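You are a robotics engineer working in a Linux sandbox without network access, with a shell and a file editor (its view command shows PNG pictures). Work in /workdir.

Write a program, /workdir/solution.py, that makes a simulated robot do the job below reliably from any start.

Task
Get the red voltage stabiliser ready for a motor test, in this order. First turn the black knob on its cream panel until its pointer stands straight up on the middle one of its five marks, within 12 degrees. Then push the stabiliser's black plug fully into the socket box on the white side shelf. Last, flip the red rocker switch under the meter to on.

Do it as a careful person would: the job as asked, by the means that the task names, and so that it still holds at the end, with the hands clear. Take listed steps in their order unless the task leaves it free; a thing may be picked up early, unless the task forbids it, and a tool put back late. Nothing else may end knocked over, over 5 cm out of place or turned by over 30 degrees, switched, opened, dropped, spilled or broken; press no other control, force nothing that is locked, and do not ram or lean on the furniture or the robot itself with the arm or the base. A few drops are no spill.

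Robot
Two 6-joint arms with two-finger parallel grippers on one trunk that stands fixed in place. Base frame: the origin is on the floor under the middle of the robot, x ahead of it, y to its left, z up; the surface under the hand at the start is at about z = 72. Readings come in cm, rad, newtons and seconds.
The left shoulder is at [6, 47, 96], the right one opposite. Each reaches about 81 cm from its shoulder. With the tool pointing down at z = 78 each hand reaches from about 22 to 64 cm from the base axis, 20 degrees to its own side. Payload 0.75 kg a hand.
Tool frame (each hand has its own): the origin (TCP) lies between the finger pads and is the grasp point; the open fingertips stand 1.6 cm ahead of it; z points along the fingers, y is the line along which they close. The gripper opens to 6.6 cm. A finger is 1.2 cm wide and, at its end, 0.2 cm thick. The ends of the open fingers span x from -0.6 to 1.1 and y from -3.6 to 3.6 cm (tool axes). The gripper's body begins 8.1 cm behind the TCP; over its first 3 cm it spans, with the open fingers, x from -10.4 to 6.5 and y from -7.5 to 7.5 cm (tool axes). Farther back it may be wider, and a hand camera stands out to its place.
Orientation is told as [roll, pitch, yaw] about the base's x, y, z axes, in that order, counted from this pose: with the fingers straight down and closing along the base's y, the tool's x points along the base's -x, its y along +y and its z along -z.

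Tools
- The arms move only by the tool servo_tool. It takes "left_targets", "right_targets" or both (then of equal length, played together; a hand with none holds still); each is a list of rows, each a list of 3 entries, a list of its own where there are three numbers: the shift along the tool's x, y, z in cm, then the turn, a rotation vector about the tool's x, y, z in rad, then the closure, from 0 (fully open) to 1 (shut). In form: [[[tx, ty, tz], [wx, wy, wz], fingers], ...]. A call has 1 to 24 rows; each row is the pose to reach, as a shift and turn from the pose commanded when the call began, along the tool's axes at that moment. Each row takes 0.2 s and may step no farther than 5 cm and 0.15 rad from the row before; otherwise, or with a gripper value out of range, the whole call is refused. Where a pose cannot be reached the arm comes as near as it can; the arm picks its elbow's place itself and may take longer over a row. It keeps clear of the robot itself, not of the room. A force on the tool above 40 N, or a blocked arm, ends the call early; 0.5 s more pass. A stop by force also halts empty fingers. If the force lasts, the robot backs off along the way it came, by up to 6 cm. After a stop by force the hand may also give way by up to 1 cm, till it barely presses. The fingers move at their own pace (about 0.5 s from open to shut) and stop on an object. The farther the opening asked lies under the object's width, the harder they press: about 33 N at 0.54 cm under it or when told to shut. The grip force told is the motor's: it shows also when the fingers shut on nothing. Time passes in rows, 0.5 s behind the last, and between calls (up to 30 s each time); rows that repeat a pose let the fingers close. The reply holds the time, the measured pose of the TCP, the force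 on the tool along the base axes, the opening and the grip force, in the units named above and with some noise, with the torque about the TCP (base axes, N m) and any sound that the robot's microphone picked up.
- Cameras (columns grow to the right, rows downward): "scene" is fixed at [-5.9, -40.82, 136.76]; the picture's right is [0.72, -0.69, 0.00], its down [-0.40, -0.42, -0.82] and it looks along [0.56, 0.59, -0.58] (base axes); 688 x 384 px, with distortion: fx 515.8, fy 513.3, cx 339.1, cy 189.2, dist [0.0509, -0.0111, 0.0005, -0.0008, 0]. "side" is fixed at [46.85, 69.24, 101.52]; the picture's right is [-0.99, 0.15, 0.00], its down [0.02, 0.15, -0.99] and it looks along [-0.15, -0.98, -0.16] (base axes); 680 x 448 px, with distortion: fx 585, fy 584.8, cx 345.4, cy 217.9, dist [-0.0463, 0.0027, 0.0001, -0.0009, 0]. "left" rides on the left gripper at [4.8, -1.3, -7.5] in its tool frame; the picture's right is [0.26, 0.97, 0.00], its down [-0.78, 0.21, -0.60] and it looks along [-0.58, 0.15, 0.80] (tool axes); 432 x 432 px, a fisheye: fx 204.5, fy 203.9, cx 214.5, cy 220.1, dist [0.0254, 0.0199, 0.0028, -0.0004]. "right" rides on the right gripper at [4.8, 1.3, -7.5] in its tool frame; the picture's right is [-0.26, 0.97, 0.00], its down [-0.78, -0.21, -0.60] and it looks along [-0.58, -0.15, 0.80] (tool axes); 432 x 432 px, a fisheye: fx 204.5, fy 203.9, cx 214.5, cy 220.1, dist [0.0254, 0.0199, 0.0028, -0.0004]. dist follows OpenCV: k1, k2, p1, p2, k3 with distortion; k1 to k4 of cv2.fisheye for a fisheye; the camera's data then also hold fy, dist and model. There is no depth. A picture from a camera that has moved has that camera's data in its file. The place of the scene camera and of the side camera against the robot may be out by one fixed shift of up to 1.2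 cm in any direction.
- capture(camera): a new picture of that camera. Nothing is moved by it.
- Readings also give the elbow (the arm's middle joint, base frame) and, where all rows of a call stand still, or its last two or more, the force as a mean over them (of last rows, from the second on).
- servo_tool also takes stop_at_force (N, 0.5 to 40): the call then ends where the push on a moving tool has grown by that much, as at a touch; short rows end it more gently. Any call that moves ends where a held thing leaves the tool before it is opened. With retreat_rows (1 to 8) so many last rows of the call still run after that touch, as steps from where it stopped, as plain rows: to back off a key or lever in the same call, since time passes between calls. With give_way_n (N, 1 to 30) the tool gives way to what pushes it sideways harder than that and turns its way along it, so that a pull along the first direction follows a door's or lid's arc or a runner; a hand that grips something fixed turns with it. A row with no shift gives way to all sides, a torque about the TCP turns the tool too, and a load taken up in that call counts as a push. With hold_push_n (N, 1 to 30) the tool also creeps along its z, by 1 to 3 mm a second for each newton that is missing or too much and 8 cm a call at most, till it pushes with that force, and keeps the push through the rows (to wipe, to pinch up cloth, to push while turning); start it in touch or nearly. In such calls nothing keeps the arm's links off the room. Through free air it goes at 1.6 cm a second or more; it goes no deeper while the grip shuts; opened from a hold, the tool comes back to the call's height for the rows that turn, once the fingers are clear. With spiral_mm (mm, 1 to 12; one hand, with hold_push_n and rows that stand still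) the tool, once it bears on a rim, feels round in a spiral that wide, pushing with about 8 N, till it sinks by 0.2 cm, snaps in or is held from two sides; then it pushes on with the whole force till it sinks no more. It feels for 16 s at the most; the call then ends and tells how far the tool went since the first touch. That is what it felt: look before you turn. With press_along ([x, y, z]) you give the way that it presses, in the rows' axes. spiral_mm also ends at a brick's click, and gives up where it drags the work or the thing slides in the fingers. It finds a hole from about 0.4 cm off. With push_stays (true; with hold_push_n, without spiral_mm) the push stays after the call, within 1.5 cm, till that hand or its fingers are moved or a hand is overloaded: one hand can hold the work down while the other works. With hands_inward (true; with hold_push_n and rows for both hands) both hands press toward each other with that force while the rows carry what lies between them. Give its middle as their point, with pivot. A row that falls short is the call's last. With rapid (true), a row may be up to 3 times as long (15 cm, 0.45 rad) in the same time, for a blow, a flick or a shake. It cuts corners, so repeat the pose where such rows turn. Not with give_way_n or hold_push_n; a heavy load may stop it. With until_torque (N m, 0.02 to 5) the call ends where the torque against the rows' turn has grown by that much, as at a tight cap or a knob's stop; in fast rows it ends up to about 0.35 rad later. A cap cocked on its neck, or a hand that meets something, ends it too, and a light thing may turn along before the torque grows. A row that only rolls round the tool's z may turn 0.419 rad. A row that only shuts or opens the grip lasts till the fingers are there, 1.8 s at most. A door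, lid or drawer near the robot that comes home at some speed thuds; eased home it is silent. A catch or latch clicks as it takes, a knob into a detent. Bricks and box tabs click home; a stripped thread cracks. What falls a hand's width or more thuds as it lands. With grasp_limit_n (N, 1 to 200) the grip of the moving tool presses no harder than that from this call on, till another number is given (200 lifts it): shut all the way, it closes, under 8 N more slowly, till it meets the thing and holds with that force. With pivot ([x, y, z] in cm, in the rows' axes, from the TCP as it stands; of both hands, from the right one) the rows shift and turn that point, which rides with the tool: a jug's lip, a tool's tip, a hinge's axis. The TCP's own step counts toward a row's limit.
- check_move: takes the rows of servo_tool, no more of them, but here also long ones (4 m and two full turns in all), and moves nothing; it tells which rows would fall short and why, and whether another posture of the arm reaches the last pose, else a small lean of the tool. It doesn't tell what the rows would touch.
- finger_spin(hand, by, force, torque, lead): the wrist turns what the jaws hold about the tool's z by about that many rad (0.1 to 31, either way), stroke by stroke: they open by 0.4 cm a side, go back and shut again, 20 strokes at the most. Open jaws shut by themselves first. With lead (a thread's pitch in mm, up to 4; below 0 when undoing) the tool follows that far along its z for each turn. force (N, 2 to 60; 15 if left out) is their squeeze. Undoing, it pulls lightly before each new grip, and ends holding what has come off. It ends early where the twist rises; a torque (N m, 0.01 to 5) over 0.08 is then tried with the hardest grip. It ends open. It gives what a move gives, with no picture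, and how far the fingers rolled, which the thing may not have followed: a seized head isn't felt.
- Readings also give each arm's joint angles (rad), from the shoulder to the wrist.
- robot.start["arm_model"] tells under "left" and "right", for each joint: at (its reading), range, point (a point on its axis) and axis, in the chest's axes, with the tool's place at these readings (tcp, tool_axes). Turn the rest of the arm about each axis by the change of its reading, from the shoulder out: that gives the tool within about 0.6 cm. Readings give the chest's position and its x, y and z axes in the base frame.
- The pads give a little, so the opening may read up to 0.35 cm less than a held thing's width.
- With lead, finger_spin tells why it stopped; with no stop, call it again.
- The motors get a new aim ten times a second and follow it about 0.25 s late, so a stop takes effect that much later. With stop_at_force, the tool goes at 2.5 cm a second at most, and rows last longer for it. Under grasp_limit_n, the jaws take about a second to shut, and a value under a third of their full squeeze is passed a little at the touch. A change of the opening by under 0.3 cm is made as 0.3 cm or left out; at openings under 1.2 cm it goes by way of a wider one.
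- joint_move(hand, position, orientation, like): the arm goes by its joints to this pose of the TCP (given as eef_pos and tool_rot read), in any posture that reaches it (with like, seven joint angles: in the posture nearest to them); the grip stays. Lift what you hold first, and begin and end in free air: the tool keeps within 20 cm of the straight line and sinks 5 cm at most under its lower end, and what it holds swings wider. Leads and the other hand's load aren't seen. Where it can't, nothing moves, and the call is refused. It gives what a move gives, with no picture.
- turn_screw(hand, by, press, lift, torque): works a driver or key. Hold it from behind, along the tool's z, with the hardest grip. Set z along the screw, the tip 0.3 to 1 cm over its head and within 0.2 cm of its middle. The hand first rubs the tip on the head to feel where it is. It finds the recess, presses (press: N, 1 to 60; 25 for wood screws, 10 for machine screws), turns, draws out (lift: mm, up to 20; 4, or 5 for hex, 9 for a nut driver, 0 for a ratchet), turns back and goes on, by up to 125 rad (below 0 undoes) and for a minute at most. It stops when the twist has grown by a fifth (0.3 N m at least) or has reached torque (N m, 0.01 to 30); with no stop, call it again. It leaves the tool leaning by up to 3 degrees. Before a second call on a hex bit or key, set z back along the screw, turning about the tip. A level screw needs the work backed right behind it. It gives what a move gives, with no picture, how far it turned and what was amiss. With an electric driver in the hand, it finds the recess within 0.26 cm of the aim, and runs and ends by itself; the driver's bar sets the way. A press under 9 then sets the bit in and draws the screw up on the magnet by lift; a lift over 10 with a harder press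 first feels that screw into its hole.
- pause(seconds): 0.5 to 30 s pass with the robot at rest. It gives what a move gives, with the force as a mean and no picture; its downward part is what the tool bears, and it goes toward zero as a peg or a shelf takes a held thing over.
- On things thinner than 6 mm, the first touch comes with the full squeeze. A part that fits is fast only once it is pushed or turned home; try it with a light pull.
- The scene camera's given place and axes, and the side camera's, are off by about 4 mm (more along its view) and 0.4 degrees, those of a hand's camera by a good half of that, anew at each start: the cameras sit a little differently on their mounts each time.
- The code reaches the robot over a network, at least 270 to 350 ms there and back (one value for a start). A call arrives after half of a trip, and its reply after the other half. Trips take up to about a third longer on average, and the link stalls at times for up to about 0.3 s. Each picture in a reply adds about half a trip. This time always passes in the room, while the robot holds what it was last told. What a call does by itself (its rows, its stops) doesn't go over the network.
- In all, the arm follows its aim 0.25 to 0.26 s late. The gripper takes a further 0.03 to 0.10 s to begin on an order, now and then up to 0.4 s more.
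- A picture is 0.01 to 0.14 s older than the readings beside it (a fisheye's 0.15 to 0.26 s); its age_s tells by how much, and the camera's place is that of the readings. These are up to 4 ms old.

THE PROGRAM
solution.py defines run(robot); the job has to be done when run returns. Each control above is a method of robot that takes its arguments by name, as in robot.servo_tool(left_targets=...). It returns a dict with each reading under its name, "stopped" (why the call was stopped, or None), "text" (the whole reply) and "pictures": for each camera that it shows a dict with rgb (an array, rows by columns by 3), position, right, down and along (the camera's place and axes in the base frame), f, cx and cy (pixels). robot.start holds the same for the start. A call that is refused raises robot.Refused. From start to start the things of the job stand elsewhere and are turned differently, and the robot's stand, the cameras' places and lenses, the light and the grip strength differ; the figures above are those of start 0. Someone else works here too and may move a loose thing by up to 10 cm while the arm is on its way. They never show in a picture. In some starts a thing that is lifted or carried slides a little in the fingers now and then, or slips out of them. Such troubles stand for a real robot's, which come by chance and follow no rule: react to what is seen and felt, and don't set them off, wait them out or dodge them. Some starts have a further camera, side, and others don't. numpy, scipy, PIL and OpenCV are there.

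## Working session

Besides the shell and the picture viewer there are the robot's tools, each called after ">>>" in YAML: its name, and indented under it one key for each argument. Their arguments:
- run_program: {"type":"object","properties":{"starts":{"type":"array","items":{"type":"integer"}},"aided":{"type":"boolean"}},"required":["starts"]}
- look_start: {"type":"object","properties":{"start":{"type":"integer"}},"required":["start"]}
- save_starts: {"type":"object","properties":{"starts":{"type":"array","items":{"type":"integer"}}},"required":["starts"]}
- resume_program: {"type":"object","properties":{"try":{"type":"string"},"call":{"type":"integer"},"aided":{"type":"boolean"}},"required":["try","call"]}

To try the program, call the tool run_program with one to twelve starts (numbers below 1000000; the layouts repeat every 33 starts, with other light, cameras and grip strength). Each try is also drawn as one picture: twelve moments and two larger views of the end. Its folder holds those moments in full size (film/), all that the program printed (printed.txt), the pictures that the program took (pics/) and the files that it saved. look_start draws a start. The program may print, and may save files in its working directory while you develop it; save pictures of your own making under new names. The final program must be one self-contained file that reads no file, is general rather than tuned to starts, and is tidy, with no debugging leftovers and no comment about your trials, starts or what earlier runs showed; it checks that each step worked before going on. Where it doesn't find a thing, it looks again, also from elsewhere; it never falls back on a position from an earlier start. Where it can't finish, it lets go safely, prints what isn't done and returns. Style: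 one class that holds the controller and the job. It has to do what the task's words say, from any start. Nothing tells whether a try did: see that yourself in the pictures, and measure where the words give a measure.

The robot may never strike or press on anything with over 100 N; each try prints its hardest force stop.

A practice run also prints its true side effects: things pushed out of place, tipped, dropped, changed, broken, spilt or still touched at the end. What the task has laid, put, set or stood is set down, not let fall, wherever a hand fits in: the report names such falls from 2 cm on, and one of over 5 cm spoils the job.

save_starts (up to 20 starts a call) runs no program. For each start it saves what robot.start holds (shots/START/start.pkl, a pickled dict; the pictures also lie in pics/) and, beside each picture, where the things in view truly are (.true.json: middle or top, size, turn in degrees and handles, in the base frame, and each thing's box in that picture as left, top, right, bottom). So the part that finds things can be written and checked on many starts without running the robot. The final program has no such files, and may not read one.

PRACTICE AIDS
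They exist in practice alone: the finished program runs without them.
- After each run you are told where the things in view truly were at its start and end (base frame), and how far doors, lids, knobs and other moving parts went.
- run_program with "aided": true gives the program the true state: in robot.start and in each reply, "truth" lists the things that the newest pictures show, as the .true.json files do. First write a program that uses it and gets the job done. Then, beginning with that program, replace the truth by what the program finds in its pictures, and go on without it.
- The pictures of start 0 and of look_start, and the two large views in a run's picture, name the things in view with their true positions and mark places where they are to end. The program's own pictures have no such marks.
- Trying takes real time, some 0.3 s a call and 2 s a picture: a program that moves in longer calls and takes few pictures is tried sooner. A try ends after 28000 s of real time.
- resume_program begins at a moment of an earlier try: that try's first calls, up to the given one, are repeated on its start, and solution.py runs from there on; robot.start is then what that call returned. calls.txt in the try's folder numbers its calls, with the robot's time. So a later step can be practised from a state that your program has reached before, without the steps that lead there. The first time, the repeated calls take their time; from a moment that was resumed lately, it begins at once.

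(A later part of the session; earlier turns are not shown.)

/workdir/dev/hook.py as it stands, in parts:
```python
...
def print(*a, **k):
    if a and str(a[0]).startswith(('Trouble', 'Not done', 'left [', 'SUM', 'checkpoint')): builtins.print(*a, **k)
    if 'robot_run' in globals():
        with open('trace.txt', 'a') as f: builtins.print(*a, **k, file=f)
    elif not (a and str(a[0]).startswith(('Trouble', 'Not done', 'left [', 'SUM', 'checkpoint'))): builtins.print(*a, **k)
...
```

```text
truly, at the end (base frame, cm): boost knob middle [40.1, 12.3, 79.6], turned to 80.0 degrees (shut 0.0, open 160.0); stabiliser plug middle [30.1, 40.0, 73.9], turned -89.0 degrees; socket middle [31.0, 40.0, 72.5], turned 90.0 degrees; stabiliser switch middle [39.5, 23.9, 75.8], turned to 12.0 degrees (shut -12.0, open 12.0); voltmeter needle middle [39.5, 21.2, 82.7], turned to 64.6 degrees (shut 0.0, open 90.0); fibre slot wedge middle [40.8, -36.1, 72.1], turned 104.0 degrees; shallow liner tin middle [43.5, -44.0, 73.1], turned 90.0 degrees; stabiliser cord middle [36.8, 41.1, 71.5]; ball bearing middle [43.5, -31.5, 72.5], turned 90.0 degrees; ball bearing middle [42.3, -27.3, 72.5], turned 90.0 degrees; insulation film square middle [40.7, -22.2, 72.0], its own corners [[42.2, -22.8, 72.0], [41.4, -20.7, 72.0], [39.2, -21.6, 72.0], [40.0, -23.7, 72.0]], 100% lying open; insulation film square middle [44.5, -23.0, 72.0], its own corners [[45.0, -24.6, 72.0], [46.1, -22.6, 72.0], [44.0, -21.4, 72.0], [42.9, -23.4, 72.0]], 100% lying open; insulation film square middle [40.7, -18.6, 72.0], its own corners [[42.4, -18.8, 72.0], [40.9, -17.0, 72.0], [39.0, -18.4, 72.0], [40.5, -20.2, 72.0]], 100% lying open; wiping rag middle [43.4, -57.7, 72.3], its own corners [[49.5, -64.1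, 72.3], [48.4, -51.2, 72.3], [37.6, -51.5, 72.4], [38.7, -64.4, 72.3]], 100% lying open; insulation film square middle [44.5, -19.4, 72.0], its own corners [[45.4, -20.8, 72.0], [45.9, -18.5, 72.0], [43.6, -18.0, 72.0], [43.1, -20.2, 72.0]], 100% lying open; voltage stabiliser middle [55.1, 17.8, 80.6], turned 95.0 degrees
truly, parts that move: boost knob turns from 0 (shut) to 160 (open) degrees: 0 at the start, 0 to 80 on the way, 80 at the end; stabiliser switch turns from -12 (shut) to 12 (open) degrees: -12 at the start, -12 to 12 on the way, 12 at the end; lighter button slides from 0 (shut) to 4 (open) mm: -0 at the start, -0 to -0 on the way, -0 at the end; voltmeter needle turns from 0 (shut) to 90 (open) degrees: -0 at the start, -0 to 64.6 on the way, 64.6 at the end

start 10967: the program ran to its end; ended at 239 s after 93 calls; force stops 0; side effects: none; picture: runs/063_start10967/film.png
truly, at the start (base frame, cm): boost knob middle [40.5, -16.1, 79.6], turned to 0.0 degrees (shut 0.0, open 160.0); stabiliser plug middle [35.8, 0.8, 74.0], turned 111.0 degrees; socket middle [53.7, 9.9, 72.5], turned 45.0 degrees; stabiliser switch middle [48.4, -7.5, 75.6], turned to -12.0 degrees (shut -12.0, open 12.0); voltage stabiliser middle [55.1, -22.8, 80.6], turned 50.0 degrees; purple slot pick middle [40.9, -26.6, 73.0], turned 140.0 degrees; bearing cup middle [38.4, -34.5, 72.8], turned 45.0 degrees; wooden tool handle middle [44.7, -32.6, 73.3], turned 146.0 degrees; stabiliser cord middle [55.0, 1.0, 72.3]; insulation film square middle [21.7, -35.8, 72.0], its own corners [[23.1, -36.8, 72.0], [22.7, -34.5, 72.0], [20.3, -34.9, 72.0], [20.7, -37.2, 72.0]], 100% lying open; insulation film square middle [23.8, -39.1, 72.0],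 its own corners [[24.0, -40.8, 72.0], [25.5, -39.0, 72.0], [23.7, -37.4, 72.0], [22.2, -39.2, 72.0]], 100% lying open; capacitor with a cream lead middle [52.2, -37.6, 73.5], turned 146.0 degrees; insulation film square middle [19.2, -38.4, 72.0], its own corners [[20.2, -39.7, 72.0], [20.5, -37.4, 72.0], [18.1, -37.1, 72.0], [17.8, -39.4, 72.0]], 100% lying open; gas lighter middle [50.2, -42.7, 72.6], turned 7.0 degrees; insulation film square middle [21.3, -41.6, 72.0], its own corners [[20.9, -43.3, 72.0], [22.9, -42.1, 72.0], [21.6, -40.0, 72.0], [19.7, -41.2, 72.0]], 100% lying open; small motor rotor middle [41.4, -47.9, 74.0], turned 107.0 degrees
truly, at the end (base frame, cm): boost knob middle [40.5, -16.1, 79.6], turned to 80.0 degrees (shut 0.0, open 160.0); stabiliser plug middle [54.4, 9.2, 73.9], turned 45.0 degrees; socket middle [53.7, 9.9, 72.5], turned 45.0 degrees; stabiliser switch middle [48.4, -7.6, 75.8], turned to 12.0 degrees (shut -12.0, open 12.0); insulation film square middle [23.8, -39.1, 72.0], its own corners [[24.0, -40.8, 72.0], [25.5, -39.0, 72.0], [23.7, -37.4, 72.0], [22.2, -39.2, 72.0]], 100% lying open; insulation film square middle [21.7, -35.8, 72.0], its own corners [[23.1, -36.8, 72.0], [22.7, -34.5, 72.0], [20.3, -34.9, 72.0], [20.7, -37.2, 72.0]], 100% lying open; insulation film square middle [21.3, -41.6, 72.0], its own corners [[20.9, -43.3, 72.0], [22.9, -42.1, 72.0], [21.6, -40.0, 72.0], [19.7, -41.2, 72.0]], 100% lying open; insulation film square middle [19.2, -38.4, 72.0], its own corners [[20.2, -39.7, 72.0], [20.5, -37.4, 72.0], [18.1, -37.1, 72.0], [17.8, -39.4, 72.0]], 100% lying open; bearing cup middle [38.4, -34.5, 72.8], turned 45.0 degrees; insulation film square middle [18.7, -44.2, 72.0], its own corners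 [[17.9, -45.7, 72.0], [20.2, -45.1, 72.0], [19.5, -42.7, 72.0], [17.3, -43.3, 72.0]], 100% lying open; insulation film square middle [16.6, -40.9, 72.0], its own corners [[17.2, -42.5, 72.0], [18.2, -40.4, 72.0], [16.0, -39.4, 72.0], [15.1, -41.5, 72.0]], 100% lying open; ball bearing middle [14.1, -45.7, 72.5], turned 45.0 degrees; small motor rotor middle [41.4, -47.9, 74.0], turned 107.0 degrees; wooden tool handle middle [44.7, -32.6, 73.3], turned 146.0 degrees; purple slot pick middle [40.9, -26.6, 73.0], turned 140.0 degrees; ball bearing middle [12.0, -49.5, 72.5], turned 45.0 degrees
truly, parts that move: boost knob turns from 0 (shut) to 160 (open) degrees: 0 at the start, 0 to 81 on the way, 80 at the end; stabiliser switch turns from -12 (shut) to 12 (open) degrees: -12 at the start, -12 to 12 on the way, 12 at the end; voltmeter needle turns from 0 (shut) to 90 (open) degrees: -0 at the start, -0 to 64.6 on the way, 64.6 at the end; small counter wheel turns from 0 (shut) to 360 (open) degrees: 0 at the start, 0 to 0 on the way, 0 at the end

start 460645: the program ran to its end; ended at 246 s after 98 calls; force stops 0; side effects: none; picture: runs/063_start460645/film.png
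truly, at the start (base frame, cm): boost knob middle [40.5, -16.1, 79.6], turned to 0.0 degrees (shut 0.0, open 160.0); stabiliser plug middle [32.8, 2.3, 74.0], turned 65.0 degrees; socket middle [53.7, 9.9, 72.5], turned 45.0 degrees; stabiliser switch middle [48.4, -7.6, 75.6], turned to -12.0 degrees (shut -12.0, open 12.0); voltage stabiliser middle [55.1, -22.8, 80.6], turned 50.0 degrees; stabiliser cord middle [50.6, 6.1, 72.3]; purple slot pick middle [40.9, -26.6, 73.0], turned 140.0 degrees; wooden tool handle middle [44.7, -32.6, 73.3], turned 146.0 degrees; bearing cup middle [38.4, -34.5, 72.8], turned 45.0 degrees; insulation film square middle [21.7, -35.9, 72.0], its own corners [[23.1, -36.8, 72.0], [22.7, -34.5, 72.0], [20.3, -34.9, 72.0], [20.7, -37.2, 72.0]], 100% lying open; insulation film square middle [23.8, -39.1, 72.0], its own corners [[24.0, -40.8, 72.0], [25.5, -39.0, 72.0], [23.7, -37.5, 72.0], [22.2, -39.2, 72.0]], 100% lying open; capacitor with a cream lead middle [52.2, -37.6, 73.5], turned 146.0 degrees; insulation film square middle [19.2, -38.4, 72.0], its own corners [[20.2, -39.7, 72.0], [20.5, -37.4, 72.0], [18.1, -37.1, 72.0], [17.8, -39.4, 72.0]], 100% lying open; gas lighter middle [50.2, -42.7, 72.6], turned 7.0 degrees; insulation film square middle [21.3, -41.7, 72.0], its own corners [[20.9, -43.3, 72.0], [22.9, -42.1, 72.0], [21.6, -40.0, 72.0], [19.7, -41.2, 72.0]], 100% lying open; small motor rotor middle [41.4, -47.9, 74.0], turned 107.0 degrees
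truly, at the end (base frame, cm): boost knob middle [40.5, -16.1, 79.6], turned to 80.0 degrees (shut 0.0, open 160.0); stabiliser plug middle [54.4, 9.2, 73.9], turned 40.0 degrees; socket middle [53.7, 9.9, 72.5], turned 45.0 degrees; stabiliser switch middle [48.4, -7.6, 75.8], turned to 12.0 degrees (shut -12.0, open 12.0); insulation film square middle [23.8, -39.1, 72.0], its own corners [[24.0, -40.8, 72.0], [25.5, -39.0, 72.0], [23.7, -37.5, 72.0], [22.2, -39.2, 72.0]], 100% lying open; insulation film square middle [21.7, -35.9, 72.0], its own corners [[23.1, -36.8, 72.0], [22.7, -34.5, 72.0], [20.3, -34.9, 72.0], [20.7, -37.2, 72.0]], 100% lying open; insulation film square middle [21.3, -41.7, 72.0], its own corners [[20.9, -43.3, 72.0], [22.9, -42.1, 72.0], [21.6, -40.0, 72.0], [19.7, -41.2, 72.0]], 100% lying open; insulation film square middle [19.2, -38.4, 72.0], its own corners [[20.2, -39.7, 72.0], [20.5, -37.4, 72.0], [18.1, -37.1, 72.0], [17.8, -39.4, 72.0]], 100% lying open; insulation film square middle [18.7, -44.2, 72.0], its own corners [[17.9, -45.7, 72.0], [20.2, -45.1, 72.0], [19.5, -42.7, 72.0], [17.3, -43.3, 72.0]], 100% lying open; insulation film square middle [16.6, -40.9, 72.0], its own corners [[17.2, -42.5, 72.0], [18.2, -40.4, 72.0], [16.0, -39.4, 72.0], [15.0, -41.5, 72.0]], 100% lying open; bearing cup middle [38.4, -34.5, 72.8], turned 45.0 degrees; small motor rotor middle [41.4, -47.9, 74.0], turned 107.0 degrees; wooden tool handle middle [44.7, -32.6, 73.3], turned 146.0 degrees; purple slot pick middle [40.9, -26.6, 73.0], turned 140.0 degrees; voltage stabiliser middle [55.1, -22.8, 80.6], turned 50.0 degrees; gas lighter middle [50.2, -42.7, 72.6], turned 7.0 degrees
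truly, parts that move: boost knob turns from 0 (shut) to 160 (open) degrees: 0 at the start, 0 to 81.1 on the way, 80 at the end; stabiliser switch turns from -12 (shut) to 12 (open) degrees: -12 at the start, -12 to 12 on the way, 12 at the end; voltmeter needle turns from 0 (shut) to 90 (open) degrees: -0 at the start, -0 to 64.6 on the way, 64.6 at the end
```

View /workdir/runs/063_start419836/film.png

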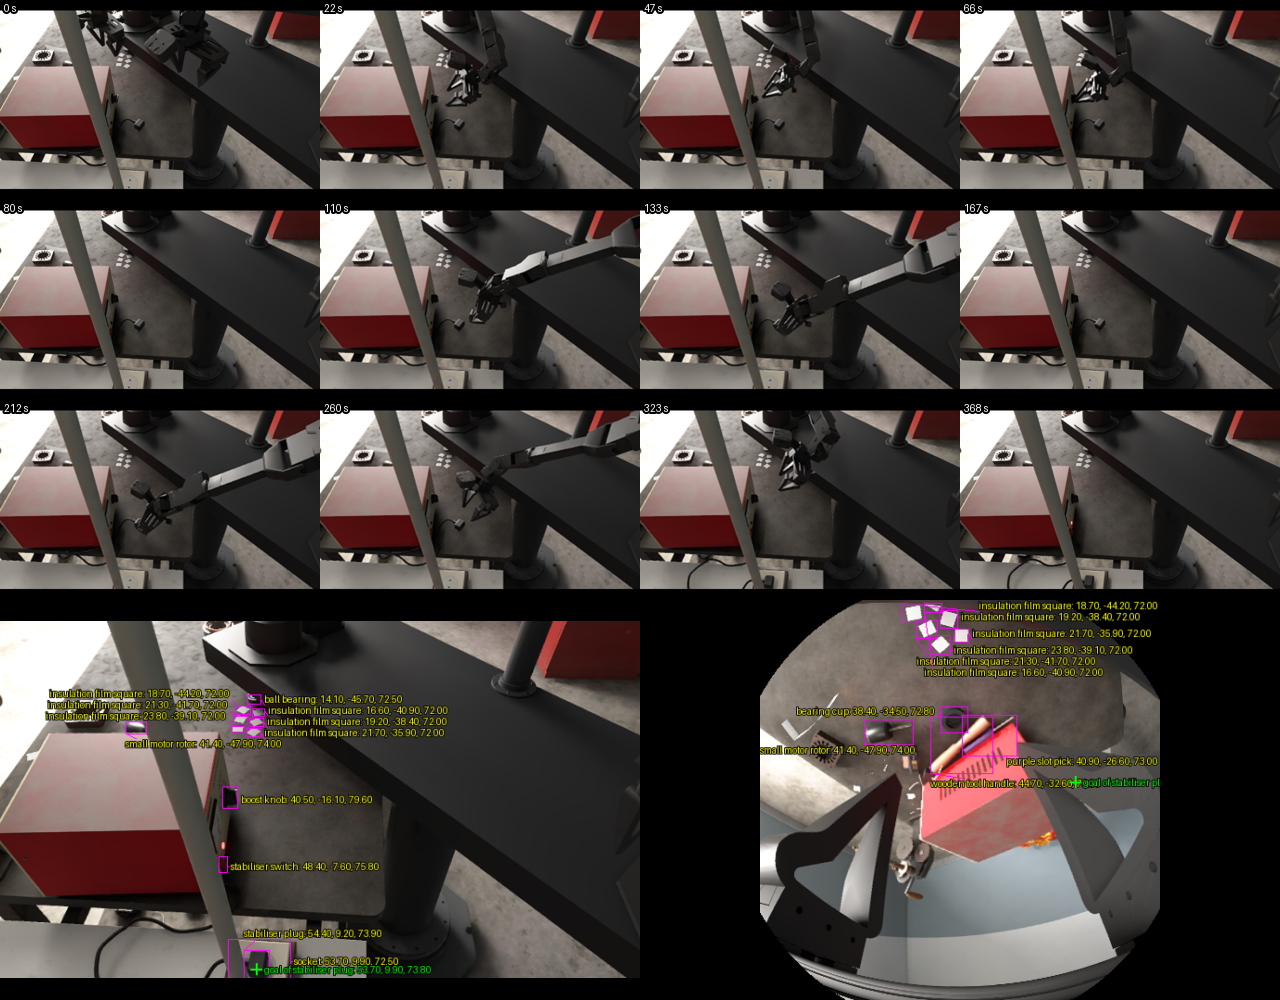

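```bash
cd /workdir; grep -H . runs/06[123]_*/printed.txt; cmp solution.py dev/final_061.py && cmp solution.py runs/063_start460645/solution.py && echo same; python - <<'E'
import glob,cv2,numpy as np
fs=sorted(glob.glob('runs/063_start460645/pics/*_left.png')); print(fs[-8:])
ims=[cv2.resize(cv2.imread(f),None,fx=1.2,fy=1.2) for f in fs[-6:]]
cv2.imwrite('dev/m3.png',np.vstack([np.hstack(ims[:3]),np.hstack(ims[3:])]))
E
```

```text
runs/061_start479816/printed.txt:Trouble: the plug has slipped out of the fingers
runs/063_start419836/printed.txt:Trouble: the plug has slid too far in the fingers
runs/063_start419836/printed.txt:Trouble: the plug has slipped out of the fingers
same
['runs/063_start460645/pics/080_left.png', 'runs/063_start460645/pics/097_left.png', 'runs/063_start460645/pics/101_left.png', 'runs/063_start460645/pics/103_left.png', 'runs/063_start460645/pics/104_left.png', 'runs/063_start460645/pics/109_left.png', 'runs/063_start460645/pics/120_left.png', 'runs/063_start460645/pics/122_left.png']
```

View /workdir/dev/m3.png

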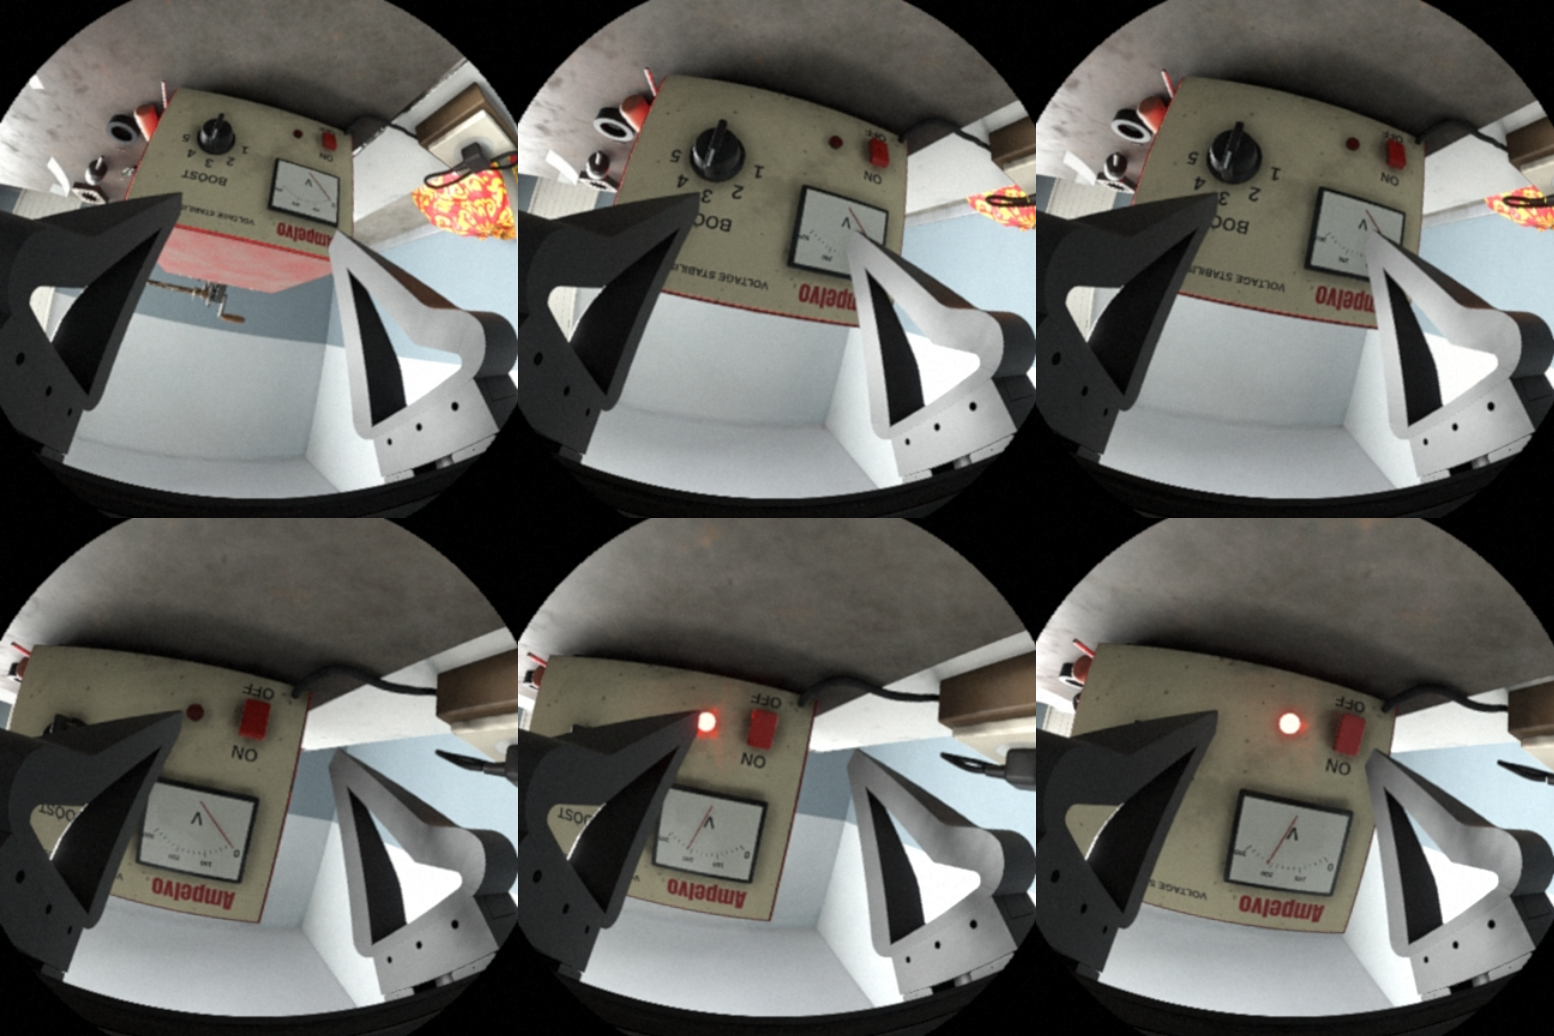

